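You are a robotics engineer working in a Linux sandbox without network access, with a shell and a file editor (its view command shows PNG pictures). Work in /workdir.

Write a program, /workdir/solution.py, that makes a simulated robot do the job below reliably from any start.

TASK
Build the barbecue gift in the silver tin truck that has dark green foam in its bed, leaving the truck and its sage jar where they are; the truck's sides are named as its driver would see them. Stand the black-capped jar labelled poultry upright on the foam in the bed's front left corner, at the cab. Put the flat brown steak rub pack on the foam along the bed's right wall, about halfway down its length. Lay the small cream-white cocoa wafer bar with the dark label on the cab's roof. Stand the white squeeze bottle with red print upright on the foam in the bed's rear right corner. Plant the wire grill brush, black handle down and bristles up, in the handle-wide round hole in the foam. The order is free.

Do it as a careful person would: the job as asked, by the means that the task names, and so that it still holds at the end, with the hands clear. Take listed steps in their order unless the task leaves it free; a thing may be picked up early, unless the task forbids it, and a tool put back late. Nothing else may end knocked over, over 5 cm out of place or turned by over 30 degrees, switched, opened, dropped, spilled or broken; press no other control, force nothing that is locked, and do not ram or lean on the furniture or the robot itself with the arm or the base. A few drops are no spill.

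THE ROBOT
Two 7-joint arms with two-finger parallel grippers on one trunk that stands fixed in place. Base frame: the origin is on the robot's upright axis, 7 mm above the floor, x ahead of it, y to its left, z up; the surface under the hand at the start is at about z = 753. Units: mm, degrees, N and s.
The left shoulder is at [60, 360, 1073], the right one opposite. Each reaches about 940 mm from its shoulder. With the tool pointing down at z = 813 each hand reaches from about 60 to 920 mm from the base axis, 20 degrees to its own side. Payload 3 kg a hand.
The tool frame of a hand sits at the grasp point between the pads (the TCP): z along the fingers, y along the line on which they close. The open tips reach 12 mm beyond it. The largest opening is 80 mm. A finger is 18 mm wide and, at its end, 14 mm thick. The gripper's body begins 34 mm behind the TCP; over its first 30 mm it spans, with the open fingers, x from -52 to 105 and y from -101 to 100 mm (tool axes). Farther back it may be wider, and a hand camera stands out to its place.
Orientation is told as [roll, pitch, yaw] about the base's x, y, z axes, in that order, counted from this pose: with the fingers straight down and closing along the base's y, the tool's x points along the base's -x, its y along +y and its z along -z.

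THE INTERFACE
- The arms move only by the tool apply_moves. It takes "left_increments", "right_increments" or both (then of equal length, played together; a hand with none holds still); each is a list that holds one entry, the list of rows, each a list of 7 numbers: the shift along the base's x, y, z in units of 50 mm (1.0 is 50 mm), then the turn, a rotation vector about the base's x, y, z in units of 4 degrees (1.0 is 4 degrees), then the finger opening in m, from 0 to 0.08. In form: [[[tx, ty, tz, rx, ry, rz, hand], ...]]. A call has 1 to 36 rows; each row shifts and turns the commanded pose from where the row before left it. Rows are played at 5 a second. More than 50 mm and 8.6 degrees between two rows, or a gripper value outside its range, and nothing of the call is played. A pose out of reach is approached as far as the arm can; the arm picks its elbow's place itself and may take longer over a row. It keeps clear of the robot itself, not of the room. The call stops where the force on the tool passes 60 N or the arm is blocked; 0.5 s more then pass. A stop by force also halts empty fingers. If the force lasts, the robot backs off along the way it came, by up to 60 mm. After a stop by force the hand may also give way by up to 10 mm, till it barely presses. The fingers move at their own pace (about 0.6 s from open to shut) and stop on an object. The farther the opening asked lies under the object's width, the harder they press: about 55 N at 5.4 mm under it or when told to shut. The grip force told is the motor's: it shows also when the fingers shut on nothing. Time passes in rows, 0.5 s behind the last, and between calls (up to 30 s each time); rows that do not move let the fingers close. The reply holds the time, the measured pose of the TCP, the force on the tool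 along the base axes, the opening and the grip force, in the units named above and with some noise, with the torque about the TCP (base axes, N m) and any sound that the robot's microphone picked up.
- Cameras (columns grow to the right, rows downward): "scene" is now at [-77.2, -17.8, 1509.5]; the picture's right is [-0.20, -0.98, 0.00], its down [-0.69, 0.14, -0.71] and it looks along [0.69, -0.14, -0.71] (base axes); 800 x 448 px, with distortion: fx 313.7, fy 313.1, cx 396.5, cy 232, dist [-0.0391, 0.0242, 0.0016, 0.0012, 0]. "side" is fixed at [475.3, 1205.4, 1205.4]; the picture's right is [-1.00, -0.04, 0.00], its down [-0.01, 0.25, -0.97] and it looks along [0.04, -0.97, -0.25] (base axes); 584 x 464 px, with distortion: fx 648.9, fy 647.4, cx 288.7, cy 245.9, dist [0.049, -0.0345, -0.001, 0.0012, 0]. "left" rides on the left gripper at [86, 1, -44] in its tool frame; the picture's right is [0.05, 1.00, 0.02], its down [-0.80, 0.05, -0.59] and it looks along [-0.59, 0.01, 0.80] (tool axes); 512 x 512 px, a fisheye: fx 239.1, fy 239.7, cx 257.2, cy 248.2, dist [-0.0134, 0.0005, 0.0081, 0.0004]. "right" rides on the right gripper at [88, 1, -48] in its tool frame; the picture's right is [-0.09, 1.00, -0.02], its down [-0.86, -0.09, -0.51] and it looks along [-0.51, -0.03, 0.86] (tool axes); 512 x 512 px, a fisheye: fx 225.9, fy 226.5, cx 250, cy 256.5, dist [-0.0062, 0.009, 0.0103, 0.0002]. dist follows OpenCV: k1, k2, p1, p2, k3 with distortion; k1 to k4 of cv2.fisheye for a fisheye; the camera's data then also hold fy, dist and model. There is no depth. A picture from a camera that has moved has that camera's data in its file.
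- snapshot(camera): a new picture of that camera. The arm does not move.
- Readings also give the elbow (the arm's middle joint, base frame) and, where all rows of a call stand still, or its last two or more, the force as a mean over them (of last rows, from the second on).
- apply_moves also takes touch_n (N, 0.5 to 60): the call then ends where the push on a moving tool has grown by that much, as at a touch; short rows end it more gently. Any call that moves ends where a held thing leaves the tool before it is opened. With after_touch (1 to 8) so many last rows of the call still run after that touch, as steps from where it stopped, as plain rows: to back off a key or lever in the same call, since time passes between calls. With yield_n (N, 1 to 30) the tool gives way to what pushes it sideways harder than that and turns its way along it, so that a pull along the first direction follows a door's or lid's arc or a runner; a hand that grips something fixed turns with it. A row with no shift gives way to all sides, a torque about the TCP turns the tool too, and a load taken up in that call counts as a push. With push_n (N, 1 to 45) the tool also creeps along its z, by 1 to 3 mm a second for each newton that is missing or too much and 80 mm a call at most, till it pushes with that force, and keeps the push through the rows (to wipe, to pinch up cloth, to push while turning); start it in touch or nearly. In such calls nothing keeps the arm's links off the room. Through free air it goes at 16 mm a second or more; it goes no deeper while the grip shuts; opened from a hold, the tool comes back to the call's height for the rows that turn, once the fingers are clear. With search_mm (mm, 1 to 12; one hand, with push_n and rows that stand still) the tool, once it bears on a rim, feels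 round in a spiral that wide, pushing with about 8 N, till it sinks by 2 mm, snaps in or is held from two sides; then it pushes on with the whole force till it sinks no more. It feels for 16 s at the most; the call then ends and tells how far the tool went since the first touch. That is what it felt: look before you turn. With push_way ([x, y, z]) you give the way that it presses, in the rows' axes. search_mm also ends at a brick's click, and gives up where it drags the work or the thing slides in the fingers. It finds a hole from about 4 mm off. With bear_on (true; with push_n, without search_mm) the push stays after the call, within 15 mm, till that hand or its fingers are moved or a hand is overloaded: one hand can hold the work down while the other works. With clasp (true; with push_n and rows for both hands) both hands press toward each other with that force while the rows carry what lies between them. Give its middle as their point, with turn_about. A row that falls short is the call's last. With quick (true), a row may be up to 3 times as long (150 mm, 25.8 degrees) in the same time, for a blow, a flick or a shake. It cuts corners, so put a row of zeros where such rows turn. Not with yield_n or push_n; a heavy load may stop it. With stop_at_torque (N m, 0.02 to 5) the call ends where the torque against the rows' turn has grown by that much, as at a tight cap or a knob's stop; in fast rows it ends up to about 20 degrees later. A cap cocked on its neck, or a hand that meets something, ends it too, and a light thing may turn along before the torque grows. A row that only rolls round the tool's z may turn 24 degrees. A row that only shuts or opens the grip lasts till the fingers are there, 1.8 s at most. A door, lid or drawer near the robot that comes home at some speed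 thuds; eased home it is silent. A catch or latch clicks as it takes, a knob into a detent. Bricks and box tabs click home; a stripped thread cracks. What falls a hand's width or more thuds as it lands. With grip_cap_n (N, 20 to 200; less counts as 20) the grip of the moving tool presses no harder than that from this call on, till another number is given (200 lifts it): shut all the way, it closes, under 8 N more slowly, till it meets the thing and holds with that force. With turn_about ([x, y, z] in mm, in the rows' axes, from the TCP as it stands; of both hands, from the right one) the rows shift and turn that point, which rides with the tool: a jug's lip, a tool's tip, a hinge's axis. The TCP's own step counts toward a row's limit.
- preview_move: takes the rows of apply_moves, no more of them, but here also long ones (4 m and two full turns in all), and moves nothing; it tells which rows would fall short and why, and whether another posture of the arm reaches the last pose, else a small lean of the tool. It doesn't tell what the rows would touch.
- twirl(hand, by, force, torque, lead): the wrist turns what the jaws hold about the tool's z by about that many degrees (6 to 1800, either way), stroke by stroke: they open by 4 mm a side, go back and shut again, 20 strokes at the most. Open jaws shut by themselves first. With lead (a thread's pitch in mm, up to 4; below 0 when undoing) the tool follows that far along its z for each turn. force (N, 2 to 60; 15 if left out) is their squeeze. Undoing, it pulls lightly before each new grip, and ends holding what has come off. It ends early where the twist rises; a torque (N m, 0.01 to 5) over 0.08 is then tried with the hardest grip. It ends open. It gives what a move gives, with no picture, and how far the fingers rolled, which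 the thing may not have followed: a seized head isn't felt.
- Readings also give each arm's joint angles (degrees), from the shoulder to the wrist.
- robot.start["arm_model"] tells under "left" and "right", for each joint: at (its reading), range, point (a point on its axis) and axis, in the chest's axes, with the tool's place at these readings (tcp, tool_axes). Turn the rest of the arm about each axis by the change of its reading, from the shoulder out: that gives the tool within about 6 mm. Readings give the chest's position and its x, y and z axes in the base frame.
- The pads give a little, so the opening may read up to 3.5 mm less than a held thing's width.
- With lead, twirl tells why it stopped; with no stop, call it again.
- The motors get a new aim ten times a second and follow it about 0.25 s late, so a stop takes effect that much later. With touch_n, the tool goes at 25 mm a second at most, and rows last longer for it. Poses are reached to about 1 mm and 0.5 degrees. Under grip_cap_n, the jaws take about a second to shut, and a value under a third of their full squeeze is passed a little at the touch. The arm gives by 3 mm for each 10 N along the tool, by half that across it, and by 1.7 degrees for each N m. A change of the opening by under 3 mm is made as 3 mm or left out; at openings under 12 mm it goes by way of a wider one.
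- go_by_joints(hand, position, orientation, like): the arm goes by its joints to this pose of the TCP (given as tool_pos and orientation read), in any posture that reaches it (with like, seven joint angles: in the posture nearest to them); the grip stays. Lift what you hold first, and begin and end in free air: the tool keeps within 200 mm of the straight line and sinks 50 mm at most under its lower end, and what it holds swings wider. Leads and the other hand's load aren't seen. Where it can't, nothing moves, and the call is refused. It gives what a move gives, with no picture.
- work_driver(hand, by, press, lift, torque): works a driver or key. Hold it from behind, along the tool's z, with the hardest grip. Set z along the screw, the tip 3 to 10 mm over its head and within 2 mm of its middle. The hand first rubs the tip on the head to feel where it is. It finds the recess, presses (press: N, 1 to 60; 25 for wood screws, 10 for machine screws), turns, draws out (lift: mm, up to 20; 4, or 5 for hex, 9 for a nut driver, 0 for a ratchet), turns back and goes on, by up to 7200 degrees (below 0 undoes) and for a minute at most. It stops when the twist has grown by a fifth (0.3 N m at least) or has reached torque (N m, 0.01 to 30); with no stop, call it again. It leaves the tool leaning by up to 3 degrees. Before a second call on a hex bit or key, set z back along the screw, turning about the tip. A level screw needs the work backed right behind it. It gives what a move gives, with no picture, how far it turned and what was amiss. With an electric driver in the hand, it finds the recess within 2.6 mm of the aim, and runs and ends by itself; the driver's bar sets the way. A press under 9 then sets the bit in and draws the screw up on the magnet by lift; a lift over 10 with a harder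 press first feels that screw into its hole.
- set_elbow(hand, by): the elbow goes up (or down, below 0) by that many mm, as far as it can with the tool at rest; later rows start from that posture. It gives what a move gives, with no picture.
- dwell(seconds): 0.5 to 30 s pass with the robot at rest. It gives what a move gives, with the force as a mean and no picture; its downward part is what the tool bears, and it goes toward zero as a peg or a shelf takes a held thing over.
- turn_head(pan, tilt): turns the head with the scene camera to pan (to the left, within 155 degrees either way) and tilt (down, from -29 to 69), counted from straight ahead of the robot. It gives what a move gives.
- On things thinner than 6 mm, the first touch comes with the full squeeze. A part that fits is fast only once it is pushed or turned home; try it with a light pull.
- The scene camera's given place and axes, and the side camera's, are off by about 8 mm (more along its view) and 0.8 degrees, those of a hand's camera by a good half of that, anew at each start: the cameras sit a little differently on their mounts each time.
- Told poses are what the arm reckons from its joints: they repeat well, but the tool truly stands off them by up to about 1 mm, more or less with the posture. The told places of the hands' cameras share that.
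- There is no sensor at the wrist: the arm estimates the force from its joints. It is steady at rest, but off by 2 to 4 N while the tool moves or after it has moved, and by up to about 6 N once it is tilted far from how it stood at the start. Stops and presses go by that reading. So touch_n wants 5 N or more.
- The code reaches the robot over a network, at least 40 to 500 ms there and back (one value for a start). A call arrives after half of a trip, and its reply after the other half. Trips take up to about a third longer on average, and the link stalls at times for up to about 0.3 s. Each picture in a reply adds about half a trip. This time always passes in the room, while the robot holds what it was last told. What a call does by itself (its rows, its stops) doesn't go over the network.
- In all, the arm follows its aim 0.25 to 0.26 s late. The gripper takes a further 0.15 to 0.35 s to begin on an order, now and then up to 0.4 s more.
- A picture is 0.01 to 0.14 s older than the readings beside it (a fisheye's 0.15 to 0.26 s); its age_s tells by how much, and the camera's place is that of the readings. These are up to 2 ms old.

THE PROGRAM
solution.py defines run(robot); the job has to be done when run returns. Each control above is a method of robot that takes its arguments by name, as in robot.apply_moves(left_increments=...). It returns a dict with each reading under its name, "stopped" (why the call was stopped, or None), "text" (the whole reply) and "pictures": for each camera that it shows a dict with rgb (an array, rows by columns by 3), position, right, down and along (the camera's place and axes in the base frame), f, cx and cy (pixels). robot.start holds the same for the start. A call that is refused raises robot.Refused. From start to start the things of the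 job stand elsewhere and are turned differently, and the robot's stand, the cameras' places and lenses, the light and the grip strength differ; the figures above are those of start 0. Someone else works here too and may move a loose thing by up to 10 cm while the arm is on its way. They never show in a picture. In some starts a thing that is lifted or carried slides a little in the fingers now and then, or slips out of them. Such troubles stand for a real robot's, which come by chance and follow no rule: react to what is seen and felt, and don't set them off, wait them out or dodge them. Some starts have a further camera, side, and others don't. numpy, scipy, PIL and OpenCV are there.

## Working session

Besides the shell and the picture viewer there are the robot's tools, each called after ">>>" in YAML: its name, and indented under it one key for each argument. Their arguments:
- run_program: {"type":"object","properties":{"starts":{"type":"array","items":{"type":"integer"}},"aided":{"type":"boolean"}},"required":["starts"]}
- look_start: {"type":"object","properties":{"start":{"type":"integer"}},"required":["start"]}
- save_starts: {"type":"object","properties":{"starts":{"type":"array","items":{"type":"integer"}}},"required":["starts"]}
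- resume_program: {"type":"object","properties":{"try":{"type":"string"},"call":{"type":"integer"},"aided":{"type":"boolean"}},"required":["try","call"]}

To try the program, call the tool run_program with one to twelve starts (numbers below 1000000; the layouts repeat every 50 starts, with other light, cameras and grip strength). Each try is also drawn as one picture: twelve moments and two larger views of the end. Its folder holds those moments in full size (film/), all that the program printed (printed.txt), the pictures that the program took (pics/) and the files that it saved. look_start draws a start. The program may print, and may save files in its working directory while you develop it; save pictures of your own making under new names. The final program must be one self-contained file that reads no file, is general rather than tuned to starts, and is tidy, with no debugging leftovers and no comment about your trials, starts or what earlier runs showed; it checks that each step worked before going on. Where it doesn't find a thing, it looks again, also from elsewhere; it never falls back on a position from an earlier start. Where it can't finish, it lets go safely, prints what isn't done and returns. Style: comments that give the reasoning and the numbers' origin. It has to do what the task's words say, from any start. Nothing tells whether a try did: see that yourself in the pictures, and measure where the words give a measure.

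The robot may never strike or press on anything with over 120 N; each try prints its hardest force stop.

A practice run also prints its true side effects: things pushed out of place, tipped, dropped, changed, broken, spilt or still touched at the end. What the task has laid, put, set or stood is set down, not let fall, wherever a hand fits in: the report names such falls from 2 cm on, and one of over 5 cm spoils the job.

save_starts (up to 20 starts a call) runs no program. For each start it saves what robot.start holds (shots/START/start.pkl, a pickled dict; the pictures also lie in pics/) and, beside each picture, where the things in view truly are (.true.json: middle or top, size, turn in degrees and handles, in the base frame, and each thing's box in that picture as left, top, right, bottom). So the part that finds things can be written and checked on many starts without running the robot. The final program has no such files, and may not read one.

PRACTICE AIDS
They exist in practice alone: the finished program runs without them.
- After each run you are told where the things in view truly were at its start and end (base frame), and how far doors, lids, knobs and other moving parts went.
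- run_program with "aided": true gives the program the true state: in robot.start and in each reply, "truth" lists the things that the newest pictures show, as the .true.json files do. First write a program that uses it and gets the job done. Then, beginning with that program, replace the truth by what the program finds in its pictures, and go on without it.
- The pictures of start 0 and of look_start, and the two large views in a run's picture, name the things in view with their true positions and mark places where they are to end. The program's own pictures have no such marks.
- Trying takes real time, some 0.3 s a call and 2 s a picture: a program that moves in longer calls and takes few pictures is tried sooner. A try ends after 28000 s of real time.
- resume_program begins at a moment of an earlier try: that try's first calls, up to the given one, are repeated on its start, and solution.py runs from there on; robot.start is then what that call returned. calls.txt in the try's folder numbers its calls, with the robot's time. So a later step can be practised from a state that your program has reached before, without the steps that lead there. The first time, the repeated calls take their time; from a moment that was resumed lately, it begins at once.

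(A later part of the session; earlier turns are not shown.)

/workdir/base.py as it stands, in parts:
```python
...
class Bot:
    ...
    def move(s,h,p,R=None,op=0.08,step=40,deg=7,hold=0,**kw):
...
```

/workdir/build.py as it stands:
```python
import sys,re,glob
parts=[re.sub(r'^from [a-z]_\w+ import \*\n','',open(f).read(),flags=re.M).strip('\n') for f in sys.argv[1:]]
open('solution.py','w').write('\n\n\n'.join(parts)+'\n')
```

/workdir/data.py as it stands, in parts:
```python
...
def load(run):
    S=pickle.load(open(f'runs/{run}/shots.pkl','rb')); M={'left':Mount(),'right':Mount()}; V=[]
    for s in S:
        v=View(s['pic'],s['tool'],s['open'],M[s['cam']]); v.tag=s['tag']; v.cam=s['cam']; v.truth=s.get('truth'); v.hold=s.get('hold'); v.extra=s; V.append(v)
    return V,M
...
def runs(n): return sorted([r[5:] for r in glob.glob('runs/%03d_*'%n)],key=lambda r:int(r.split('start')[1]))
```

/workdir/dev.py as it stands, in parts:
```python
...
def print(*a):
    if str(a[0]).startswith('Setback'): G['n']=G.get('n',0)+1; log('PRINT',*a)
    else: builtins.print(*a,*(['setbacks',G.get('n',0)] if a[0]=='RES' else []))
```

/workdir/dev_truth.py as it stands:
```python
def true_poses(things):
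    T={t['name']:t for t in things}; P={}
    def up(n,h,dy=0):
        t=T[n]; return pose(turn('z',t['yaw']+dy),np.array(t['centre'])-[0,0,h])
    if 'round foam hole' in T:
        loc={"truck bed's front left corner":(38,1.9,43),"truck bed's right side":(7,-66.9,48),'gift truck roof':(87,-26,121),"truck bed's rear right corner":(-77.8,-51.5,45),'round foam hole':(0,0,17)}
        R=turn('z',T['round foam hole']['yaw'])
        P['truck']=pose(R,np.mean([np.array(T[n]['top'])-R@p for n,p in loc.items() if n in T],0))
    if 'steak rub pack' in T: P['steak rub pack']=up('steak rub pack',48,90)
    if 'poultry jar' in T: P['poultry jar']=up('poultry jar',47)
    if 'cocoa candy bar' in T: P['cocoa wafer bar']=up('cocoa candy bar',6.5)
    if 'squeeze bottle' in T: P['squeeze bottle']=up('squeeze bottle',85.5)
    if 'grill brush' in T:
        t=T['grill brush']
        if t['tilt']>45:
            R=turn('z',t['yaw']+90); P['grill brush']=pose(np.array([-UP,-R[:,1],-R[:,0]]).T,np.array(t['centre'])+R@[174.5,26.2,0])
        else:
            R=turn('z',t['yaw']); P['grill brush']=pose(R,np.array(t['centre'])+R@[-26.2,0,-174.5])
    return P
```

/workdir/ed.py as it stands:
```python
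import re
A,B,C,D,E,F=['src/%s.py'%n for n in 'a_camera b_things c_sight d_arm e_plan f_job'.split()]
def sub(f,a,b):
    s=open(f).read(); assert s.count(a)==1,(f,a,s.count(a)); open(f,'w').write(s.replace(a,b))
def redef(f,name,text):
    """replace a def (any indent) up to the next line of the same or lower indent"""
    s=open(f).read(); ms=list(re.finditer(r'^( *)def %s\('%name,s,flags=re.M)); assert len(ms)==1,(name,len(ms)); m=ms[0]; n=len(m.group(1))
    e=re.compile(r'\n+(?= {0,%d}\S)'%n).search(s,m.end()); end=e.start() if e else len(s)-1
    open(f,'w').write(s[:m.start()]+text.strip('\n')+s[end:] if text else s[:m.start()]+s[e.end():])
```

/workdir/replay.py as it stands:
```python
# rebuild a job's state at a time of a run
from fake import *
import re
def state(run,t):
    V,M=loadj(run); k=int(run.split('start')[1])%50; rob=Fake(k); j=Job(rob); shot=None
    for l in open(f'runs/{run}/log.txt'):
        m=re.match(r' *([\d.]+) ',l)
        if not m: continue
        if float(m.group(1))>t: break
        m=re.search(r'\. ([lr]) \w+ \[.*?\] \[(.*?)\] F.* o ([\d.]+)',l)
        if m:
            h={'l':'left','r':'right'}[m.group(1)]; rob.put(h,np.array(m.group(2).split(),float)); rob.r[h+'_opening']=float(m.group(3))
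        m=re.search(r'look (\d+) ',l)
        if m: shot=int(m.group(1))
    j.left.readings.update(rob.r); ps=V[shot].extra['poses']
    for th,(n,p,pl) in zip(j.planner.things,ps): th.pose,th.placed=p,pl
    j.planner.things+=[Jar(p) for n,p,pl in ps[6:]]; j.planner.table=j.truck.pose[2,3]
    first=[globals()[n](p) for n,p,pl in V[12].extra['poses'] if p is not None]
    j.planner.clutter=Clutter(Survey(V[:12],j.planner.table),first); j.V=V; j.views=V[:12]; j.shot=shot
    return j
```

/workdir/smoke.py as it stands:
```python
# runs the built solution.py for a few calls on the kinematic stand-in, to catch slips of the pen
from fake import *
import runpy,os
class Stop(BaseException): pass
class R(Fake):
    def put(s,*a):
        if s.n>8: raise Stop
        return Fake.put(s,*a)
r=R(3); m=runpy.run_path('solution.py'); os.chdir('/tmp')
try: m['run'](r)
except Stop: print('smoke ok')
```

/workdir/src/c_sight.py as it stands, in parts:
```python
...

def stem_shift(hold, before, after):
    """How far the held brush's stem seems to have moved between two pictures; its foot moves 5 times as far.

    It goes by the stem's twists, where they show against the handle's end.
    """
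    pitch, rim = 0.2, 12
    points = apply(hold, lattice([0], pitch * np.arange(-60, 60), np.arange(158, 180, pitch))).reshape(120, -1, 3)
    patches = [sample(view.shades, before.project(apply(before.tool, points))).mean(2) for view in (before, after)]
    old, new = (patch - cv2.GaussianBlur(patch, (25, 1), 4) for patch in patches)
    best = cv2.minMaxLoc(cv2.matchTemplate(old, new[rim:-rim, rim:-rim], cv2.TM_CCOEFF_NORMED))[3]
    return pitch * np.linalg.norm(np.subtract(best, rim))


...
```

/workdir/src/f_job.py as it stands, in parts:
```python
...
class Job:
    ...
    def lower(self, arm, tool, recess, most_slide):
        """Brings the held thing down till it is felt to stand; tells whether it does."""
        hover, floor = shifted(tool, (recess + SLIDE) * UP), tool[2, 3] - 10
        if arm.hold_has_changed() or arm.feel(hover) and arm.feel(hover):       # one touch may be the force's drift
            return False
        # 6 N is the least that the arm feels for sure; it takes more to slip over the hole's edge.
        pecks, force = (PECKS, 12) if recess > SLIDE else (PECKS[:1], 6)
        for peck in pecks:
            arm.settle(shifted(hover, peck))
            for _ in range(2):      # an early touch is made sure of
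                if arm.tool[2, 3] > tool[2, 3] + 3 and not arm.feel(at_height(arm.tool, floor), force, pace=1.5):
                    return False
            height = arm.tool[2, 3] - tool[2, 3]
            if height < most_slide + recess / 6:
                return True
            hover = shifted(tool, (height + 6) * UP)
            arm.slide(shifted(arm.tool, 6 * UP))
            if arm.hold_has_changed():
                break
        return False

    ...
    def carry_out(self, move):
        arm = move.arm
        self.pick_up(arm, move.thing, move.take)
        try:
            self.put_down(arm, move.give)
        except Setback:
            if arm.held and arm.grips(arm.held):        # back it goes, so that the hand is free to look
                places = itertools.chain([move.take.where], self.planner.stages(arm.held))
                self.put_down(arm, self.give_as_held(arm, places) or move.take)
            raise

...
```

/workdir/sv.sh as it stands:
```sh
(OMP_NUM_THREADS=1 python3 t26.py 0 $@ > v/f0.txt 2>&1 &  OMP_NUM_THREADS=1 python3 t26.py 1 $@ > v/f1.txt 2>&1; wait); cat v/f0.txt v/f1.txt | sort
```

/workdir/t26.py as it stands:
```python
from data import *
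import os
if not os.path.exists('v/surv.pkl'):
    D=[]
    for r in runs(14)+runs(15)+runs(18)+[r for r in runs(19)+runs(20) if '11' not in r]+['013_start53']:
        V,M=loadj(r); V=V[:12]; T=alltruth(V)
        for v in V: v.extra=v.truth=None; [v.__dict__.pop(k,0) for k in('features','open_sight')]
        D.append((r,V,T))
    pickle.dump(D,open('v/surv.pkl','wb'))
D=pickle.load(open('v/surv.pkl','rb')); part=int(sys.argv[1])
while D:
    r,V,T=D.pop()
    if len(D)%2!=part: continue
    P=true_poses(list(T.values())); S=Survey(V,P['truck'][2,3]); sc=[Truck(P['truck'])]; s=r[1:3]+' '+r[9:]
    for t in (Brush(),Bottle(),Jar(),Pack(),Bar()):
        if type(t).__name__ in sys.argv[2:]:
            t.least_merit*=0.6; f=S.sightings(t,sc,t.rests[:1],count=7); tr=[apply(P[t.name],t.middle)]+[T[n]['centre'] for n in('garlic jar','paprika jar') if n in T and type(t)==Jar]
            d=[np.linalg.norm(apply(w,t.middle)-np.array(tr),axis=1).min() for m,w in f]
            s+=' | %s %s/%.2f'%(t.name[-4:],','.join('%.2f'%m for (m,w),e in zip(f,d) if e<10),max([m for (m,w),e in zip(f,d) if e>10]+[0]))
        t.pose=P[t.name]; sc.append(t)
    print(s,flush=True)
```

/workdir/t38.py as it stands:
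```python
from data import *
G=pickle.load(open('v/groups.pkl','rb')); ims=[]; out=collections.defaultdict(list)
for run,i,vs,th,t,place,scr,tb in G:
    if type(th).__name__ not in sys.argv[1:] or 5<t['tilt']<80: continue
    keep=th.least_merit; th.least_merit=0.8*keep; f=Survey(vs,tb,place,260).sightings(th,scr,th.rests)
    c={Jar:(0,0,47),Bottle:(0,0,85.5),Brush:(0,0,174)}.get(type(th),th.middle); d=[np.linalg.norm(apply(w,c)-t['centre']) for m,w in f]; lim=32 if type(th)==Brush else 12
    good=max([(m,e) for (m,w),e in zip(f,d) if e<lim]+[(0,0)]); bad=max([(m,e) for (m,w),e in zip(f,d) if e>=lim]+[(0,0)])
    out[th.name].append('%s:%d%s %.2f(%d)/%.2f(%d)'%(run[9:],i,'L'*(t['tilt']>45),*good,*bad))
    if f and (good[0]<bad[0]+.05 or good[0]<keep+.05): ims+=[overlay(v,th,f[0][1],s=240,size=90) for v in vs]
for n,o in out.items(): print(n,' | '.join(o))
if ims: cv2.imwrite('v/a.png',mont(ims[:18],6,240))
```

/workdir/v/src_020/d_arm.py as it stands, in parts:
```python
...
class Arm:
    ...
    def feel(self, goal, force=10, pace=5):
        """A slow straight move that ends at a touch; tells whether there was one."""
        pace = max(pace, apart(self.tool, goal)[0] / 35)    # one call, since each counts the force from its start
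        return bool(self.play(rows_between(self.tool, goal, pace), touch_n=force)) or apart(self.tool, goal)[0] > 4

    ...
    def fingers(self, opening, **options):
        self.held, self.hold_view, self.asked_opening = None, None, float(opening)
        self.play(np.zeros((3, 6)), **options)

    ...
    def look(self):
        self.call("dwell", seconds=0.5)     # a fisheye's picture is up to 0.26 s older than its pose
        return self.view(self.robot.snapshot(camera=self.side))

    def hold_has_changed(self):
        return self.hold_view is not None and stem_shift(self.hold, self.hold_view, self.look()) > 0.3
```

```bash
cd /workdir && cat > t52.py <<'E'
from data import *
for r in runs(20):
    V,M=load(r)
    for v in V: M[v.cam].error=v.extra['error']
    first=None; out=[]
    for i,v in enumerate(V):
        if v.extra['held']=='grill brush':
            if first is None: first=v; out.append('|'); continue
            out.append('%d:%.2f'%(i,stem_shift(v.hold,first,v)))
        else: first=None
    print(r,*out)
E
python3 t52.py; grep -c . /dev/null; for r in runs/01[789]_* runs/020_*; do echo -n "${r#runs/}: "; awk '/HOLD/{h=1; printf "%s %s %s | ", $8,$9,$10} h&&/feel/&&/stopped/{printf "%s ", $7} /fingers/{h=0}' <(sed 's/\[ */[/g; s/ *\]/]/g' $r/log.txt); echo; done
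```

```text
020_start11 | 45:0.20 46:0.20 47:0.20 48:0.20 49:0.20 50:0.40 51:1.84 | 60:0.00 61:0.00
020_start52 | 36:0.00 37:0.00
020_start55 | 53:0.00 54:0.00
020_start57 | 87:0.00 88:0.20
020_start60 | 41:0.00 42:0.00
020_start64 | 36:0.00 37:0.00 38:0.20 39:1.02 40:0.45 | 49:0.00 50:0.20
0
017_start3: [-3.2 -0.6 -0.] | 921.5] 
017_start6: [-2.2 -0.9 -0.] | 920.5] 
017_start7: [-2.8 -0. -0.] | 922.2] 
017_start9: [-2.3 -0.6 -0.] | 932.8] 
018_start10: [-12.9 -0.8 0.4] | 923.2] 
018_start11: [-42.1 2. 4.9] | 906.1] 
018_start12: [-3.1 -1.3 0.] | 922.2] 
018_start13: [-9.2 -0.3 0.1] | 934.4] 
018_start14: [-3.4 -1.1 -0.] | 930.2] 
018_start15: [-3.9 -0.4 -0.] | 928.2] 
019_start11: [-3.5 -0.2 -0.] | 960.4] 960.4] 786.7] 782.2] [-8.7 -0.4 0.1] | 957.4] 927.9] 
019_start16: [-3.9 -0.3 -0.] | 929.3] 
019_start17: [-24.3 -0.9 1.6] | 915.5] 
019_start19: [-2.8 -1. -0.] | 919.1] 
019_start61: [-2.5 -2.3 0.] | 928.9] 
019_start8: [-3.7 -0.4 -0.] | 916.7] 
020_start11: [-11.3 -1.2 0.2] | 958.9] 958.9] 960.2] 960.2] 960.5] 960.5] 960.5] 960.4] 781.4] [-3.5 -1.2 0.] | 928.7] 
020_start52: [-2.6 -1.5 -0.] | 919.9] 
020_start55: [-6.8 -0.3 0.1] | 921.9] 
020_start57: [-2.8 -0.2 -0.] | 951.7] 922.9] 
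020_start60: [-2.8 -1.1 -0.] | 923.4] 
020_start64: [-3.4 -0.4 -0.] | 958.5] 958.4] 960.] 959.3] [-3.1 -1.9 -0.] | 928.7] 
```

```bash
cd /workdir && python3 - <<'E'
from ed import *
redef(D,'hold_has_changed','''    def hold_has_changed(self, by):
        """Whether the held brush's foot has moved by more than so many mm since its hold was measured."""
        return self.hold_view is not None and foot_shift(self.hold, self.hold_view, self.look()) > by
''')
sub(C,'def stem_shift(','def foot_shift(')
sub(C,'''    """How far the held brush's stem seems to have moved between two pictures; its foot moves 5 times as far.

    It goes by the stem's twists, where they show against the handle's end.
''','''    """About how far the held brush's foot has moved between two pictures.

    It goes by the stem's twists, where they show against the handle's end. The foot is 5 times as
    far from the fingers.
''')
sub(C,'return pitch * np.linalg.norm(np.subtract(best, rim))','return 5 * pitch * np.linalg.norm(np.subtract(best, rim))')
sub(F,'if arm.hold_has_changed() or arm.feel(hover) and arm.feel(hover):       #','if arm.hold_has_changed(1.5) or arm.feel(hover) and arm.feel(hover):    #')
sub(F,'''            if arm.hold_has_changed():
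''','''            if arm.hold_has_changed(2.5):
''')
sub(F,'''                places = itertools.chain([move.take.where]''','''                arm.hold_view = None
                places = itertools.chain([move.take.where]''')
E
sed -i 's/V\[12\]/V[NV]/; s/V\[:12\]/V[:NV]/g' replay.py && sed -i "s/    V,M=loadj(run); k=/    NV=12+(int(run[:3])>20); V,M=loadj(run); k=/" replay.py
python3 t38.py Bar Pack Jar | cut -c1-900
```

```text
Traceback (most recent call last):
  File "/workdir/t38.py", line 5, in <module>
    keep=th.least_merit; th.least_merit=0.8*keep; f=Survey(vs,tb,place,260).sightings(th,scr,th.rests)
                                                    ~~~~~~~~~~~~~~~~~~~~~~~~~~~~~~~~~^^^^^^^^^^^^^^^^^
  File "/workdir/src/c_sight.py", line 254, in sightings
    for best in sorted(map(judged, guesses), key=merit_of, reverse=True):
                ~~~~~~^^^^^^^^^^^^^^^^^^^^^^^^^^^^^^^^^^^^^^^^^^^^^^^^^^
  File "/workdir/src/c_sight.py", line 236, in judged
    merit, where = judge(thing, guess, self.views, screens)
                   ~~~~~^^^^^^^^^^^^^^^^^^^^^^^^^^^^^^^^^^^
  File "/workdir/src/c_sight.py", line 107, in judge
    lean = thing.lean if thing.handled and guess[2, 2] > 0.9 else 0
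                         ^^^^^^^^^^^^^
AttributeError: 'Bar' object has no attribute 'handled'
```

```bash
cd /workdir && time timeout 570 sh sv.sh Jar Bottle | cut -c1-100
```

```text
13 53 | ttle 0.65/0.00 |  jar 0.66,0.46,0.44/0.22
14 0 | ttle 0.72/0.00 |  jar 0.64,0.48/0.45
14 1 | ttle 0.66/0.00 |  jar 0.68,0.51/0.55
14 18 | ttle 0.68/0.32 |  jar 0.64,0.55,0.53/0.00
14 2 | ttle 0.76/0.00 |  jar 0.66,0.46/0.54
14 5 | ttle 0.67/0.00 |  jar 0.63,0.45/0.49
14 54 | ttle 0.70/0.33 |  jar 0.71,0.49/0.43
15 3 | ttle 0.70/0.00 |  jar 0.68,0.45,0.44/0.00
15 6 | ttle 0.73/0.00 |  jar 0.74,0.50,0.49/0.21
15 7 | ttle 0.57/0.00 |  jar 0.69,0.47/0.53
15 9 | ttle 0.81/0.00 |  jar 0.69,0.49/0.54
18 10 | ttle 0.67/0.00 |  jar 0.66,0.48,0.45/0.22
18 11 | ttle 0.72/0.00 |  jar 0.69,0.56/0.50
18 12 | ttle 0.72/0.00 |  jar 0.74,0.43,0.41/0.00
18 13 | ttle 0.80/0.00 |  jar 0.72,0.40/0.44
18 14 | ttle 0.73/0.00 |  jar 0.59,0.53,0.45/0.21
18 15 | ttle 0.71/0.34 |  jar 0.60/0.58
19 16 | ttle 0.62/0.00 |  jar 0.56,0.50,0.44/0.00
19 17 | ttle 0.74/0.35 |  jar 0.73/0.48
19 19 | ttle 0.74/0.00 |  jar 0.64/0.45
19 61 | ttle 0.70/0.00 |  jar 0.69,0.51/0.48
19 8 | ttle 0.79/0.00 |  jar 0.66,0.47/0.42
20 52 | ttle 0.74/0.00 |  jar 0.64,0.44/0.50
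20 55 | ttle 0.71/0.00 |  jar 0.67,0.47/0.45
20 57 | ttle 0.64/0.00 |  jar 0.65,0.51/0.58
20 60 | ttle 0.71/0.00 |  jar 0.68,0.47,0.44/0.21
20 64 | ttle 0.66/0.00 |  jar 0.66,0.58,0.53/0.00
real	1m26.194s
user	2m45.040s
sys	0m1.673s
```

```bash
cd /workdir && sed -i 's/^G=pickle/Thing.handled=True; G=pickle/' t38.py && (OMP_NUM_THREADS=1 timeout 560 python3 t38.py Bar Pack Jar > v/g0.txt 2>&1 & OMP_NUM_THREADS=1 timeout 560 python3 t38.py Bottle Brush > v/g1.txt 2>&1; wait); cut -c1-900 v/g0.txt v/g1.txt
```

```text
cocoa wafer bar 1:15 0.90(0)/0.41(204) | 5:15 0.83(1)/0.47(168) | 6:16 0.94(0)/0.00(0) | 6:21 0.91(0)/0.00(0) | 6:28 0.86(0)/0.00(0)
poultry jar 1:15 0.81(0)/0.00(0) | 5:15 0.64(1)/0.00(0) | 3:59L 0.48(4)/0.00(0) | 3:69L 0.42(4)/0.00(0) | 3:101L 0.44(4)/0.00(0) | 3:111L 0.43(4)/0.00(0) | 6:16 0.72(0)/0.00(0) | 6:21 0.71(0)/0.00(0) | 6:28 0.69(1)/0.00(0) | 6:58L 0.51(7)/0.29(48) | 6:86L 0.48(3)/0.28(47) | 6:116L 0.52(2)/0.30(48) | 7:46L 0.54(5)/0.00(0) | 9:42L 0.45(3)/0.00(0)
steak rub pack 3:19L 0.72(0)/0.33(111) | 3:24L 0.76(0)/0.43(230) | 3:39L 0.63(0)/0.44(247) | 3:43L 0.67(0)/0.32(246) | 6:38L 0.68(1)/0.34(175) | 6:43L 0.81(1)/0.38(14) | 7:19L 0.75(2)/0.39(47) | 7:24L 0.95(1)/0.42(281) | 7:34L 0.94(1)/0.47(254) | 9:20 0.51(0)/0.36(233) | 9:25L 0.69(0)/0.43(25) | 9:30L 0.73(2)/0.48(47)
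grill brush 1:45L 0.54(26)/0.00(0) | 2:59L 0.77(26)/0.00(0) | 2:63L 0.77(26)/0.00(0) | 5:40L 0.63(26)/0.00(0) | 3:19L 0.76(26)/0.00(0) | 3:39L 0.00(0)/0.00(0) | 3:47L 0.00(0)/0.00(0) | 6:16L 0.56(26)/0.00(0) | 6:21L 0.57(26)/0.00(0) | 6:28L 0.56(26)/0.00(0) | 6:43L 0.70(25)/0.00(0) | 6:120L 0.69(26)/0.00(0) | 6:151L 0.71(26)/0.00(0) | 7:111L 0.54(26)/0.00(0)
squeeze bottle 3:19 0.70(0)/0.41(61) | 3:39L 0.75(2)/0.00(0) | 3:43L 0.71(1)/0.00(0) | 6:38 0.67(0)/0.48(83) | 6:58 0.71(0)/0.38(66) | 6:120 0.65(0)/0.40(84) | 6:135L 0.76(2)/0.56(17) | 6:139L 0.74(3)/0.40(252) | 7:58L 0.00(0)/0.38(35) | 9:20 0.70(1)/0.41(82) | 9:25 0.72(2)/0.41(83) | 9:30L 0.84(1)/0.00(0)
```

```bash
cd /workdir && timeout 570 sh sv.sh Brush | sed 's/ | rush//' | tr '\n' ';'
```

```text
13 53 0.65/0.27;14 0 0.67/0.27;14 1 0.59/0.00;14 18 0.58/0.26;14 2 0.56/0.27;14 5 0.57/0.24;14 54 0.64/0.00;15 3 0.66/0.28;15 6 0.54/0.25;15 7 0.49/0.00;15 9 0.60/0.25;18 10 0.53/0.00;18 11 0.66/0.00;18 12 0.54/0.24;18 13 0.57/0.25;18 14 0.54/0.00;18 15 0.63/0.25;19 16 0.54/0.00;19 17 0.66/0.27;19 19 0.59/0.00;19 61 0.66/0.00;19 8 0.55/0.00;20 52 0.53/0.00;20 55 0.53/0.25;20 57 0.57/0.30;20 60 0.57/0.00;20 64 0.58/0.00;
```

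```bash
cd /workdir && python3 build.py src/[a-f]_*.py dev_truth.py dev.py && python3 smoke.py && cp -r src v/src_021
```

```text
smoke ok
```

>>> run_program:
  starts: [57,50,51,53,56,58,59,68]
  aided: true

```text
start 57: the program ran to its end; ended at 492 s after 254 calls; force stops 0; side effects: none; picture: runs/021_start57/film.png
truly, at the start (base frame, mm): poultry jar middle [490.0, 280.0, 805.0], turned -34.0 degrees; truck bed's front left corner top [788.0, 97.0, 801.0], turned 73.0 degrees; steak rub pack middle [326.0, -259.0, 806.0], turned 147.0 degrees; truck bed's right side top [844.0, 47.0, 806.0], turned 73.0 degrees; cocoa candy bar middle [451.0, 34.0, 765.0], turned -141.0 degrees; gift truck roof top [829.0, 136.0, 879.0], turned 73.0 degrees; squeeze bottle middle [615.0, -228.0, 844.0], turned 166.0 degrees; truck bed's rear right corner top [804.0, -30.0, 803.0], turned 73.0 degrees; grill brush middle [399.0, -64.0, 771.0], turned -100.0 degrees; round foam hole top [778.0, 60.0, 775.0], turned 73.0 degrees; nozzle tip cap middle [615.0, -228.0, 967.0], turned 166.0 degrees; cap tether middle [596.0, -236.0, 943.0]; nozzle cap middle [615.0, -228.0, 944.0], turned 166.0 degrees; jar cap middle [490.0, 280.0, 847.0], turned -34.0 degrees; nougat multipack middle [697.0, 283.0, 767.0], turned 4.0 degrees; foil heart bag middle [683.0, 360.0, 770.0], turned -6.0 degrees
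truly, at the end (base frame, mm): poultry jar middle [787.0, 95.0, 849.0], turned -22.0 degrees; truck bed's front left corner top [787.0, 95.0, 801.0], turned 73.0 degrees; steak rub pack middle [840.0, 25.0, 854.0], turned 73.0 degrees; truck bed's right side top [843.0, 45.0, 806.0], turned 73.0 degrees; cocoa candy bar middle [830.0, 134.0, 886.0], turned 163.0 degrees; gift truck roof top [828.0, 133.0, 879.0], turned 73.0 degrees; squeeze bottle middle [805.0, -35.0, 889.0], turned -166.0 degrees; truck bed's rear right corner top [803.0, -32.0, 803.0], turned 73.0 degrees; grill brush middle [800.0, 78.0, 949.0], turned 43.0 degrees; round foam hole top [777.0, 58.0, 775.0], turned 73.0 degrees; box lid middle [573.0, 609.0, 848.0], turned -75.0 degrees; stick-on gift bow middle [460.0, 464.0, 769.0], turned -83.0 degrees; gift box middle [573.0, 609.0, 803.0], turned -75.0 degrees; glue gun switch middle [747.0, -694.0, 857.0], slid to 0.0 (shut 0.0, open 9.0); foil heart bag middle [683.0, 360.0, 770.0], turned -6.0 degrees; wooden heart middle [528.0, -546.0, 761.0], turned -86.0 degrees
truly, parts that move: glue gun switch slides from 0 (shut) to 9 (open) mm: 0 at the start, 0 to 0 on the way, 0 at the end; gift truck front left wheel turns from 0 (shut) to 360 (open) degrees: -0 at the start, -5.6 to -0 on the way, -5.6 at the end; gift truck rear left wheel turns from 0 (shut) to 360 (open) degrees: -0 at the start, -5.6 to -0 on the way, -5.6 at the end; gift truck rear right wheel turns from 0 (shut) to 360 (open) degrees: -5.6 at the start, -5.6 to -5.6 on the way, -5.6 at the end
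RES bar [0, 0, 0]/0 pack [-1, 0, 0]/0 jar [1, 0, 1]/1 bottle [-3, -2, 0]/2 brush [3, -3, 0]/2 setbacks 0

start 50: the program did not end by itself; ended at 170 s after 82 calls; force stops 0; side effects: none; picture: runs/021_start50/film.png
truly, at the start (base frame, mm): poultry jar middle [681.0, 149.0, 800.0], turned -71.0 degrees; truck bed's front left corner top [848.0, 88.0, 796.0], turned 61.0 degrees; steak rub pack middle [596.0, -102.0, 801.0], turned -66.0 degrees; truck bed's right side top [894.0, 28.0, 801.0], turned 61.0 degrees; cocoa candy bar middle [405.0, 205.0, 759.0], turned -144.0 degrees; gift truck roof top [896.0, 118.0, 874.0], turned 61.0 degrees; squeeze bottle middle [691.0, -151.0, 838.0], turned 126.0 degrees; truck bed's rear right corner top [840.0, -39.0, 798.0], turned 61.0 degrees; grill brush middle [441.0, 19.0, 766.0], turned -84.0 degrees; round foam hole top [832.0, 54.0, 770.0], turned 61.0 degrees; cap tether middle [672.0, -145.0, 938.0]; nozzle tip cap middle [691.0, -151.0, 962.0], turned 126.0 degrees; nozzle cap middle [691.0, -151.0, 939.0], turned 126.0 degrees; jar cap middle [686.0, -349.0, 841.0], turned -93.0 degrees; paper shred tuft middle [580.0, -319.0, 763.0]; garlic jar middle [686.0, -349.0, 800.0], turned -93.0 degrees
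truly, at the end (base frame, mm): poultry jar middle [681.0, 149.0, 800.0], turned -71.0 degrees; truck bed's front left corner top [848.0, 88.0, 796.0], turned 61.0 degrees; steak rub pack middle [596.0, -102.0, 801.0], turned -66.0 degrees; truck bed's right side top [894.0, 28.0, 801.0], turned 61.0 degrees; cocoa candy bar middle [450.0, 164.0, 759.0], turned -144.0 degrees; gift truck roof top [896.0, 118.0, 874.0], turned 61.0 degrees; squeeze bottle middle [691.0, -151.0, 838.0], turned 126.0 degrees; truck bed's rear right corner top [840.0, -39.0, 798.0], turned 61.0 degrees; grill brush middle [441.0, 19.0, 766.0], turned -84.0 degrees; round foam hole top [832.0, 54.0, 770.0], turned 61.0 degrees; glue gun switch middle [653.0, -679.0, 851.0], slid to 0.0 (shut 0.0, open 9.0); hot glue stick middle [669.0, -673.0, 840.0], turned 48.0 degrees; hot glue gun middle [645.0, -683.0, 806.0], turned 21.0 degrees; glue gun trigger middle [645.0, -682.0, 789.0], turned to -0.0 degrees (shut 0.0, open 26.0); glue gun board middle [606.0, -699.0, 754.0], turned -97.0 degrees; wooden heart middle [516.0, -566.0, 756.0], turned -60.0 degrees
truly, parts that move: glue gun switch slides from 0 (shut) to 9 (open) mm: 0 at the start, 0 to 0 on the way, 0 at the end; glue gun trigger turns from 0 (shut) to 26 (open) degrees: -0 at the start, -0 to -0 on the way, -0 at the end; gift truck front left wheel turns from 0 (shut) to 360 (open) degrees: -0 at the start, -0 to -0 on the way, -0 at the end; gift truck rear left wheel turns from 0 (shut) to 360 (open) degrees: -0 at the start, -0 to -0 on the way, -0 at the end

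start 51: the program ran to its end; ended at 662 s after 361 calls; force stops 0; side effects: none; picture: runs/021_start51/film.png
truly, at the start (base frame, mm): poultry jar middle [485.0, 264.0, 812.0], turned -166.0 degrees; truck bed's front left corner top [743.0, 28.0, 808.0], turned 67.0 degrees; steak rub pack middle [315.0, -326.0, 813.0], turned -62.0 degrees; truck bed's right side top [794.0, -27.0, 813.0], turned 67.0 degrees; cocoa candy bar middle [353.0, 146.0, 771.0], turned -75.0 degrees; gift truck roof top [788.0, 62.0, 886.0], turned 67.0 degrees; squeeze bottle middle [517.0, -230.0, 850.0], turned 154.0 degrees; truck bed's rear right corner top [746.0, -99.0, 810.0], turned 67.0 degrees; grill brush middle [338.0, -89.0, 778.0], turned -95.0 degrees; round foam hole top [730.0, -7.0, 782.0], turned 67.0 degrees; nozzle tip cap middle [517.0, -230.0, 974.0], turned 154.0 degrees; nozzle cap middle [517.0, -230.0, 951.0], turned 154.0 degrees; cap tether middle [497.0, -234.0, 950.0]; jar cap middle [485.0, 264.0, 853.0], turned -166.0 degrees; jar cap middle [695.0, -83.0, 901.0], turned -115.0 degrees; sage jar middle [695.0, -83.0, 860.0], turned -115.0 degrees
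truly, at the end (base frame, mm): poultry jar middle [741.0, 26.0, 855.0], turned -160.0 degrees; truck bed's front left corner top [741.0, 25.0, 808.0], turned 67.0 degrees; steak rub pack middle [789.0, -50.0, 861.0], turned 67.0 degrees; truck bed's right side top [793.0, -30.0, 813.0], turned 67.0 degrees; cocoa candy bar middle [790.0, 60.0, 892.0], turned 157.0 degrees; gift truck roof top [787.0, 60.0, 886.0], turned 67.0 degrees; squeeze bottle middle [748.0, -106.0, 895.0], turned 176.0 degrees; truck bed's rear right corner top [745.0, -102.0, 810.0], turned 67.0 degrees; grill brush middle [752.0, 8.0, 956.0], turned 37.0 degrees; round foam hole top [728.0, -11.0, 782.0], turned 67.0 degrees; box lid middle [573.0, 567.0, 859.0], turned -85.0 degrees; glue gun switch middle [621.0, -754.0, 863.0], slid to 0.0 (shut 0.0, open 9.0); hot glue stick middle [637.0, -747.0, 852.0], turned 53.0 degrees; hot glue gun middle [614.0, -758.0, 818.0], turned 27.0 degrees; gift box middle [573.0, 567.0, 812.0], turned -85.0 degrees; glue gun trigger middle [614.0, -758.0, 801.0], turned to -0.0 degrees (shut 0.0, open 26.0)
truly, parts that move: glue gun trigger turns from 0 (shut) to 26 (open) degrees: -0 at the start, -0 to -0 on the way, -0 at the end; gift truck front left wheel turns from 0 (shut) to 360 (open) degrees: -0 at the start, -5.6 to -0 on the way, -5.6 at the end; gift truck rear left wheel turns from 0 (shut) to 360 (open) degrees: -0 at the start, -5.6 to -0 on the way, -5.6 at the end; glue gun switch slides from 0 (shut) to 9 (open) mm: 0 at the start, 0 to 0 on the way, 0 at the end; gift truck rear right wheel turns from 0 (shut) to 360 (open) degrees: -5.6 at the start, -5.6 to -5.6 on the way, -5.6 at the end
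RES bar [1, -1, 0]/0 pack [-1, -1, 0]/0 jar [1, 1, 0]/1 bottle [-2, -4, 0]/2 brush [4, -1, 0]/1 setbacks 3

start 53: the program ran to its end; ended at 547 s after 329 calls; force stops 0; side effects: none; picture: runs/021_start53/film.png
truly, at the start (base frame, mm): poultry jar middle [536.0, 222.0, 805.0], turned 1.0 degrees; truck bed's front left corner top [781.0, 158.0, 801.0], turned 67.0 degrees; steak rub pack middle [392.0, -125.0, 806.0], turned -4.0 degrees; truck bed's right side top [833.0, 103.0, 806.0], turned 67.0 degrees; cocoa candy bar middle [332.0, 453.0, 765.0], turned -26.0 degrees; gift truck roof top [826.0, 192.0, 879.0], turned 67.0 degrees; squeeze bottle middle [550.0, -129.0, 844.0], turned -11.0 degrees; truck bed's rear right corner top [785.0, 31.0, 803.0], turned 67.0 degrees; grill brush middle [387.0, 5.0, 771.0], turned -75.0 degrees; round foam hole top [768.0, 123.0, 775.0], turned 67.0 degrees; nozzle tip cap middle [550.0, -129.0, 968.0], turned -11.0 degrees; cap tether middle [569.0, -120.0, 943.0]; nozzle cap middle [550.0, -129.0, 944.0], turned -11.0 degrees; jar cap middle [536.0, 222.0, 847.0], turned 1.0 degrees; jar cap middle [733.0, 47.0, 895.0], turned -115.0 degrees; jar cap middle [662.0, -282.0, 847.0], turned -58.0 degrees
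truly, at the end (base frame, mm): poultry jar middle [784.0, 158.0, 848.0], turned 24.0 degrees; steak rub pack middle [832.0, 83.0, 854.0], turned -113.0 degrees; truck bed's right side top [836.0, 103.0, 806.0], turned 67.0 degrees; cocoa candy bar middle [833.0, 192.0, 886.0], turned -23.0 degrees; gift truck roof top [829.0, 192.0, 879.0], turned 67.0 degrees; squeeze bottle middle [788.0, 32.0, 889.0], turned 13.0 degrees; grill brush middle [797.0, 139.0, 949.0], turned 32.0 degrees; glue gun switch middle [659.0, -625.0, 857.0], slid to 0.0 (shut 0.0, open 9.0); stick-on gift bow middle [583.0, 542.0, 769.0], turned -146.0 degrees; hot glue stick middle [675.0, -617.0, 845.0], turned 53.0 degrees; box lid middle [640.0, 679.0, 854.0], turned -119.0 degrees; hot glue gun middle [652.0, -628.0, 811.0], turned 27.0 degrees; glue gun trigger middle [652.0, -628.0, 795.0], turned to -0.0 degrees (shut 0.0, open 26.0); glue gun board middle [615.0, -648.0, 760.0], turned -91.0 degrees; gift box middle [640.0, 679.0, 806.0], turned -119.0 degrees; nougat multipack middle [711.0, 352.0, 767.0], turned -2.0 degrees
truly, parts that move: glue gun switch slides from 0 (shut) to 9 (open) mm: 0 at the start, 0 to 0 on the way, 0 at the end; glue gun trigger turns from 0 (shut) to 26 (open) degrees: -0 at the start, -0 to -0 on the way, -0 at the end; gift truck front left wheel turns from 0 (shut) to 360 (open) degrees: -0 at the start, -0 to 5.7 on the way, 5.6 at the end; gift truck rear left wheel turns from 0 (shut) to 360 (open) degrees: -0 at the start, -0 to 5.7 on the way, 5.6 at the end; gift truck front right wheel turns from 0 (shut) to 360 (open) degrees: -0 at the start, -0.2 to -0 on the way, -0.2 at the end; gift truck rear right wheel turns from 0 (shut) to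 360 (open) degrees: -0.3 at the start, -0.3 to 5.6 on the way, 5.6 at the end
RES bar [0, -2, 0]/0 pack [-1, -1, 0]/0 jar [0, 0, 0]/0 bottle [1, 1, 0]/2 brush [4, -2, 0]/2 setbacks 1

start 56: the program ran to its end; ended at 985 s after 529 calls; force stops 0; side effects: none; picture: runs/021_start56/film.png
truly, at the start (base frame, mm): poultry jar middle [594.0, 186.0, 804.0], turned -145.0 degrees; truck bed's front left corner top [839.0, 142.0, 800.0], turned 66.0 degrees; steak rub pack middle [622.0, -127.0, 805.0], turned 105.0 degrees; truck bed's right side top [889.0, 85.0, 805.0], turned 66.0 degrees; cocoa candy bar middle [449.0, 134.0, 764.0], turned -52.0 degrees; gift truck roof top [884.0, 175.0, 878.0], turned 66.0 degrees; squeeze bottle middle [658.0, -7.0, 843.0], turned -138.0 degrees; truck bed's rear right corner top [840.0, 14.0, 802.0], turned 66.0 degrees; grill brush middle [424.0, 2.0, 770.0], turned -109.0 degrees; round foam hole top [825.0, 106.0, 774.0], turned 66.0 degrees; cap tether middle [653.0, -27.0, 942.0]; nozzle tip cap middle [658.0, -7.0, 967.0], turned -138.0 degrees; jar cap middle [724.0, -296.0, 846.0], turned -99.0 degrees; nozzle cap middle [658.0, -7.0, 943.0], turned -138.0 degrees; jar cap middle [742.0, -382.0, 846.0], turned -101.0 degrees; garlic jar middle [724.0, -296.0, 804.0], turned -99.0 degrees
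truly, at the end (base frame, mm): poultry jar middle [840.0, 144.0, 847.0], turned 176.0 degrees; truck bed's front left corner top [840.0, 143.0, 800.0], turned 66.0 degrees; steak rub pack middle [886.0, 67.0, 853.0], turned 65.0 degrees; truck bed's right side top [890.0, 87.0, 805.0], turned 66.0 degrees; cocoa candy bar middle [432.0, 238.0, 764.0], turned -38.0 degrees; gift truck roof top [885.0, 177.0, 878.0], turned 66.0 degrees; squeeze bottle middle [842.0, 12.0, 888.0], turned -147.0 degrees; truck bed's rear right corner top [841.0, 16.0, 802.0], turned 66.0 degrees; grill brush middle [852.0, 125.0, 948.0], turned 32.0 degrees; round foam hole top [826.0, 108.0, 774.0], turned 66.0 degrees; glue gun switch middle [702.0, -639.0, 856.0], slid to 0.0 (shut 0.0, open 9.0); stick-on gift bow middle [666.0, 471.0, 768.0], turned -102.0 degrees; hot glue stick middle [718.0, -632.0, 844.0], turned 52.0 degrees; box lid middle [686.0, 668.0, 849.0], turned -81.0 degrees; hot glue gun middle [694.0, -642.0, 810.0], turned 26.0 degrees; glue gun trigger middle [695.0, -642.0, 794.0], turned to -0.0 degrees (shut 0.0, open 26.0)
truly, parts that move: glue gun switch slides from 0 (shut) to 9 (open) mm: 0 at the start, 0 to 0 on the way, 0 at the end; glue gun trigger turns from 0 (shut) to 26 (open) degrees: -0 at the start, -0 to -0 on the way, -0 at the end; gift truck rear left wheel turns from 0 (shut) to 360 (open) degrees: -0 at the start, -0 to 5.6 on the way, 5.6 at the end; gift truck front left wheel turns from 0 (shut) to 360 (open) degrees: -0 at the start, -0 to 6 on the way, 5.9 at the end; gift truck rear right wheel turns from 0 (shut) to 360 (open) degrees: -0 at the start, -0 to 5.6 on the way, 5.6 at the end
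Not done: the cocoa wafer bar is not in the truck.
RES bar [-129, 441, -120]/180 pack [-1, -1, 0]/0 jar [1, 0, 0]/0 bottle [-3, -2, 0]/2 brush [5, -2, 0]/2 setbacks 8

start 58: the program ran to its end; ended at 492 s after 256 calls; force stops 0; side effects: none; picture: runs/021_start58/film.png
truly, at the start (base frame, mm): poultry jar middle [497.0, 284.0, 799.0], turned -113.0 degrees; truck bed's front left corner top [786.0, 211.0, 795.0], turned 74.0 degrees; steak rub pack middle [328.0, -339.0, 800.0], turned -154.0 degrees; truck bed's right side top [844.0, 162.0, 800.0], turned 74.0 degrees; cocoa candy bar middle [546.0, 149.0, 758.0], turned -160.0 degrees; gift truck roof top [827.0, 250.0, 873.0], turned 74.0 degrees; squeeze bottle middle [613.0, -138.0, 837.0], turned 17.0 degrees; truck bed's rear right corner top [805.0, 85.0, 797.0], turned 74.0 degrees; grill brush middle [404.0, 44.0, 764.0], turned -94.0 degrees; round foam hole top [777.0, 174.0, 769.0], turned 74.0 degrees; nozzle tip cap middle [613.0, -138.0, 961.0], turned 17.0 degrees; cap tether middle [625.0, -122.0, 936.0]; nozzle cap middle [613.0, -138.0, 937.0], turned 17.0 degrees; jar cap middle [497.0, 284.0, 840.0], turned -113.0 degrees; jar cap middle [728.0, -241.0, 840.0], turned -94.0 degrees; jar cap middle [749.0, -323.0, 840.0], turned -25.0 degrees
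truly, at the end (base frame, mm): poultry jar middle [786.0, 208.0, 842.0], turned -100.0 degrees; truck bed's front left corner top [786.0, 209.0, 795.0], turned 74.0 degrees; steak rub pack middle [843.0, 141.0, 848.0], turned -106.0 degrees; truck bed's right side top [844.0, 160.0, 800.0], turned 74.0 degrees; cocoa candy bar middle [830.0, 253.0, 879.0], turned 164.0 degrees; gift truck roof top [826.0, 248.0, 873.0], turned 74.0 degrees; squeeze bottle middle [805.0, 80.0, 882.0], turned 44.0 degrees; grill brush middle [797.0, 190.0, 943.0], turned 44.0 degrees; round foam hole top [778.0, 172.0, 769.0], turned 74.0 degrees; stick-on gift bow middle [578.0, 571.0, 762.0], turned -115.0 degrees; foil heart bag middle [685.0, 466.0, 764.0], turned -9.0 degrees; box lid middle [538.0, 742.0, 847.0], turned -85.0 degrees; nougat multipack middle [692.0, 395.0, 760.0], turned 5.0 degrees; gift box middle [538.0, 742.0, 799.0], turned -85.0 degrees; white chenille stem middle [745.0, 516.0, 754.0], turned -75.0 degrees; glue gun switch middle [761.0, -581.0, 850.0], slid to 0.0 (shut 0.0, open 9.0)
truly, parts that move: gift truck front left wheel turns from 0 (shut) to 360 (open) degrees: -0 at the start, -11.6 to -0 on the way, -5.8 at the end; gift truck rear left wheel turns from 0 (shut) to 360 (open) degrees: -0 at the start, -11.6 to -0 on the way, -5.6 at the end; glue gun switch slides from 0 (shut) to 9 (open) mm: 0 at the start, 0 to 0 on the way, 0 at the end; gift truck rear right wheel turns from 0 (shut) to 360 (open) degrees: -5.6 at the start, -5.6 to -5.6 on the way, -5.6 at the end
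RES bar [5, 0, 0]/0 pack [0, -2, 0]/0 jar [0, 0, 0]/0 bottle [-3, 0, 0]/2 brush [0, -1, 0]/0 setbacks 0

start 59: the program ran to its end; ended at 603 s after 273 calls; force stops 0; side effects: none; picture: runs/021_start59/film.png
truly, at the start (base frame, mm): poultry jar middle [562.0, 200.0, 815.0], turned 171.0 degrees; truck bed's front left corner top [787.0, 75.0, 811.0], turned 63.0 degrees; steak rub pack middle [466.0, -282.0, 816.0], turned -89.0 degrees; truck bed's right side top [835.0, 17.0, 816.0], turned 63.0 degrees; cocoa candy bar middle [359.0, 369.0, 774.0], turned -47.0 degrees; gift truck roof top [834.0, 107.0, 889.0], turned 63.0 degrees; squeeze bottle middle [592.0, -219.0, 853.0], turned 127.0 degrees; truck bed's rear right corner top [783.0, -52.0, 813.0], turned 63.0 degrees; grill brush middle [376.0, -22.0, 781.0], turned -84.0 degrees; round foam hole top [772.0, 41.0, 785.0], turned 63.0 degrees; nozzle tip cap middle [592.0, -219.0, 977.0], turned 127.0 degrees; cap tether middle [572.0, -213.0, 953.0]; nozzle cap middle [592.0, -219.0, 954.0], turned 127.0 degrees; jar cap middle [562.0, 200.0, 856.0], turned 171.0 degrees; jar cap middle [733.0, -33.0, 904.0], turned -119.0 degrees; jar cap middle [645.0, -357.0, 856.0], turned -94.0 degrees
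truly, at the end (base frame, mm): poultry jar middle [789.0, 77.0, 858.0], turned 130.0 degrees; truck bed's front left corner top [789.0, 77.0, 811.0], turned 63.0 degrees; steak rub pack middle [831.0, 0.0, 864.0], turned -117.0 degrees; truck bed's right side top [837.0, 19.0, 816.0], turned 63.0 degrees; cocoa candy bar middle [838.0, 110.0, 895.0], turned 153.0 degrees; gift truck roof top [836.0, 109.0, 889.0], turned 63.0 degrees; squeeze bottle middle [787.0, -54.0, 898.0], turned 146.0 degrees; truck bed's rear right corner top [785.0, -50.0, 813.0], turned 63.0 degrees; grill brush middle [797.0, 57.0, 959.0], turned 33.0 degrees; round foam hole top [774.0, 42.0, 785.0], turned 63.0 degrees; glue gun switch middle [619.0, -699.0, 866.0], slid to 0.0 (shut 0.0, open 9.0); hot glue stick middle [635.0, -692.0, 855.0], turned 50.0 degrees; hot glue gun middle [611.0, -702.0, 821.0], turned 23.0 degrees; glue gun trigger middle [611.0, -702.0, 804.0], turned to -0.0 degrees (shut 0.0, open 26.0); stick-on gift bow middle [542.0, 484.0, 778.0], turned -128.0 degrees; box lid middle [667.0, 597.0, 861.0], turned -69.0 degrees
truly, parts that move: glue gun switch slides from 0 (shut) to 9 (open) mm: 0 at the start, 0 to 0 on the way, 0 at the end; glue gun trigger turns from 0 (shut) to 26 (open) degrees: -0 at the start, -0 to -0 on the way, -0 at the end; gift truck front left wheel turns from 0 (shut) to 360 (open) degrees: -0 at the start, -0 to 5.6 on the way, 5.6 at the end; gift truck rear left wheel turns from 0 (shut) to 360 (open) degrees: -0 at the start, -0 to 5.6 on the way, 5.6 at the end; gift truck rear right wheel turns from 0 (shut) to 360 (open) degrees: 0.2 at the start, 0.2 to 5.6 on the way, 5.6 at the end
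RES bar [1, 1, 0]/0 pack [0, 0, 0]/0 jar [0, 0, 0]/0 bottle [-2, -4, 0]/2 brush [1, -1, 0]/0 setbacks 1

start 68: the program ran to its end; ended at 575 s after 306 calls; force stops 0; side effects: none; picture: runs/021_start68/film.png
truly, at the start (base frame, mm): poultry jar middle [498.0, 85.0, 804.0], turned -97.0 degrees; truck bed's front left corner top [770.0, -2.0, 800.0], turned 64.0 degrees; steak rub pack middle [578.0, -261.0, 805.0], turned -78.0 degrees; truck bed's right side top [819.0, -61.0, 805.0], turned 64.0 degrees; cocoa candy bar middle [541.0, 11.0, 763.0], turned -72.0 degrees; gift truck roof top [817.0, 29.0, 878.0], turned 64.0 degrees; squeeze bottle middle [588.0, -169.0, 842.0], turned 145.0 degrees; truck bed's rear right corner top [767.0, -130.0, 802.0], turned 64.0 degrees; grill brush middle [363.0, -97.0, 770.0], turned -90.0 degrees; round foam hole top [755.0, -38.0, 774.0], turned 64.0 degrees; nozzle tip cap middle [588.0, -169.0, 966.0], turned 145.0 degrees; cap tether middle [568.0, -169.0, 942.0]; nozzle cap middle [588.0, -169.0, 942.0], turned 145.0 degrees; jar cap middle [717.0, -112.0, 893.0], turned -118.0 degrees; jar cap middle [644.0, -443.0, 845.0], turned -79.0 degrees; jar cap middle [498.0, 85.0, 845.0], turned -97.0 degrees
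truly, at the end (base frame, mm): poultry jar middle [771.0, 0.0, 847.0], turned -123.0 degrees; truck bed's front left corner top [772.0, 0.0, 800.0], turned 64.0 degrees; steak rub pack middle [816.0, -77.0, 853.0], turned -116.0 degrees; truck bed's right side top [820.0, -58.0, 805.0], turned 64.0 degrees; cocoa candy bar middle [820.0, 32.0, 884.0], turned 154.0 degrees; gift truck roof top [818.0, 32.0, 878.0], turned 64.0 degrees; squeeze bottle middle [770.0, -131.0, 887.0], turned 134.0 degrees; truck bed's rear right corner top [769.0, -128.0, 802.0], turned 64.0 degrees; grill brush middle [779.0, -20.0, 948.0], turned 35.0 degrees; round foam hole top [757.0, -35.0, 774.0], turned 64.0 degrees; box lid middle [610.0, 514.0, 847.0], turned -43.0 degrees; glue gun switch middle [610.0, -778.0, 855.0], slid to 0.0 (shut 0.0, open 9.0); hot glue stick middle [626.0, -772.0, 844.0], turned 50.0 degrees; hot glue gun middle [602.0, -782.0, 810.0], turned 24.0 degrees; hot glue stick middle [619.0, -683.0, 814.0], turned -133.0 degrees; gift box middle [610.0, 514.0, 802.0], turned -43.0 degrees
truly, parts that move: glue gun switch slides from 0 (shut) to 9 (open) mm: 0 at the start, 0 to 0 on the way, 0 at the end; glue gun trigger turns from 0 (shut) to 26 (open) degrees: -0 at the start, -0 to -0 on the way, -0 at the end; gift truck rear left wheel turns from 0 (shut) to 360 (open) degrees: -0 at the start, -0 to 5.6 on the way, 5.6 at the end; gift truck front left wheel turns from 0 (shut) to 360 (open) degrees: -0 at the start, -0 to 5.6 on the way, 5.6 at the end; gift truck front right wheel turns from 0 (shut) to 360 (open) degrees: -0 at the start, -0 to 5.6 on the way, 5.6 at the end; gift truck rear right wheel turns from 0 (shut) to 360 (open) degrees: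 5.6 at the start, 5.6 to 5.6 on the way, 5.6 at the end
RES bar [0, 1, 0]/0 pack [0, -2, 0]/0 jar [0, 1, 0]/0 bottle [-3, -2, 0]/2 brush [0, -1, 0]/0 setbacks 1
```

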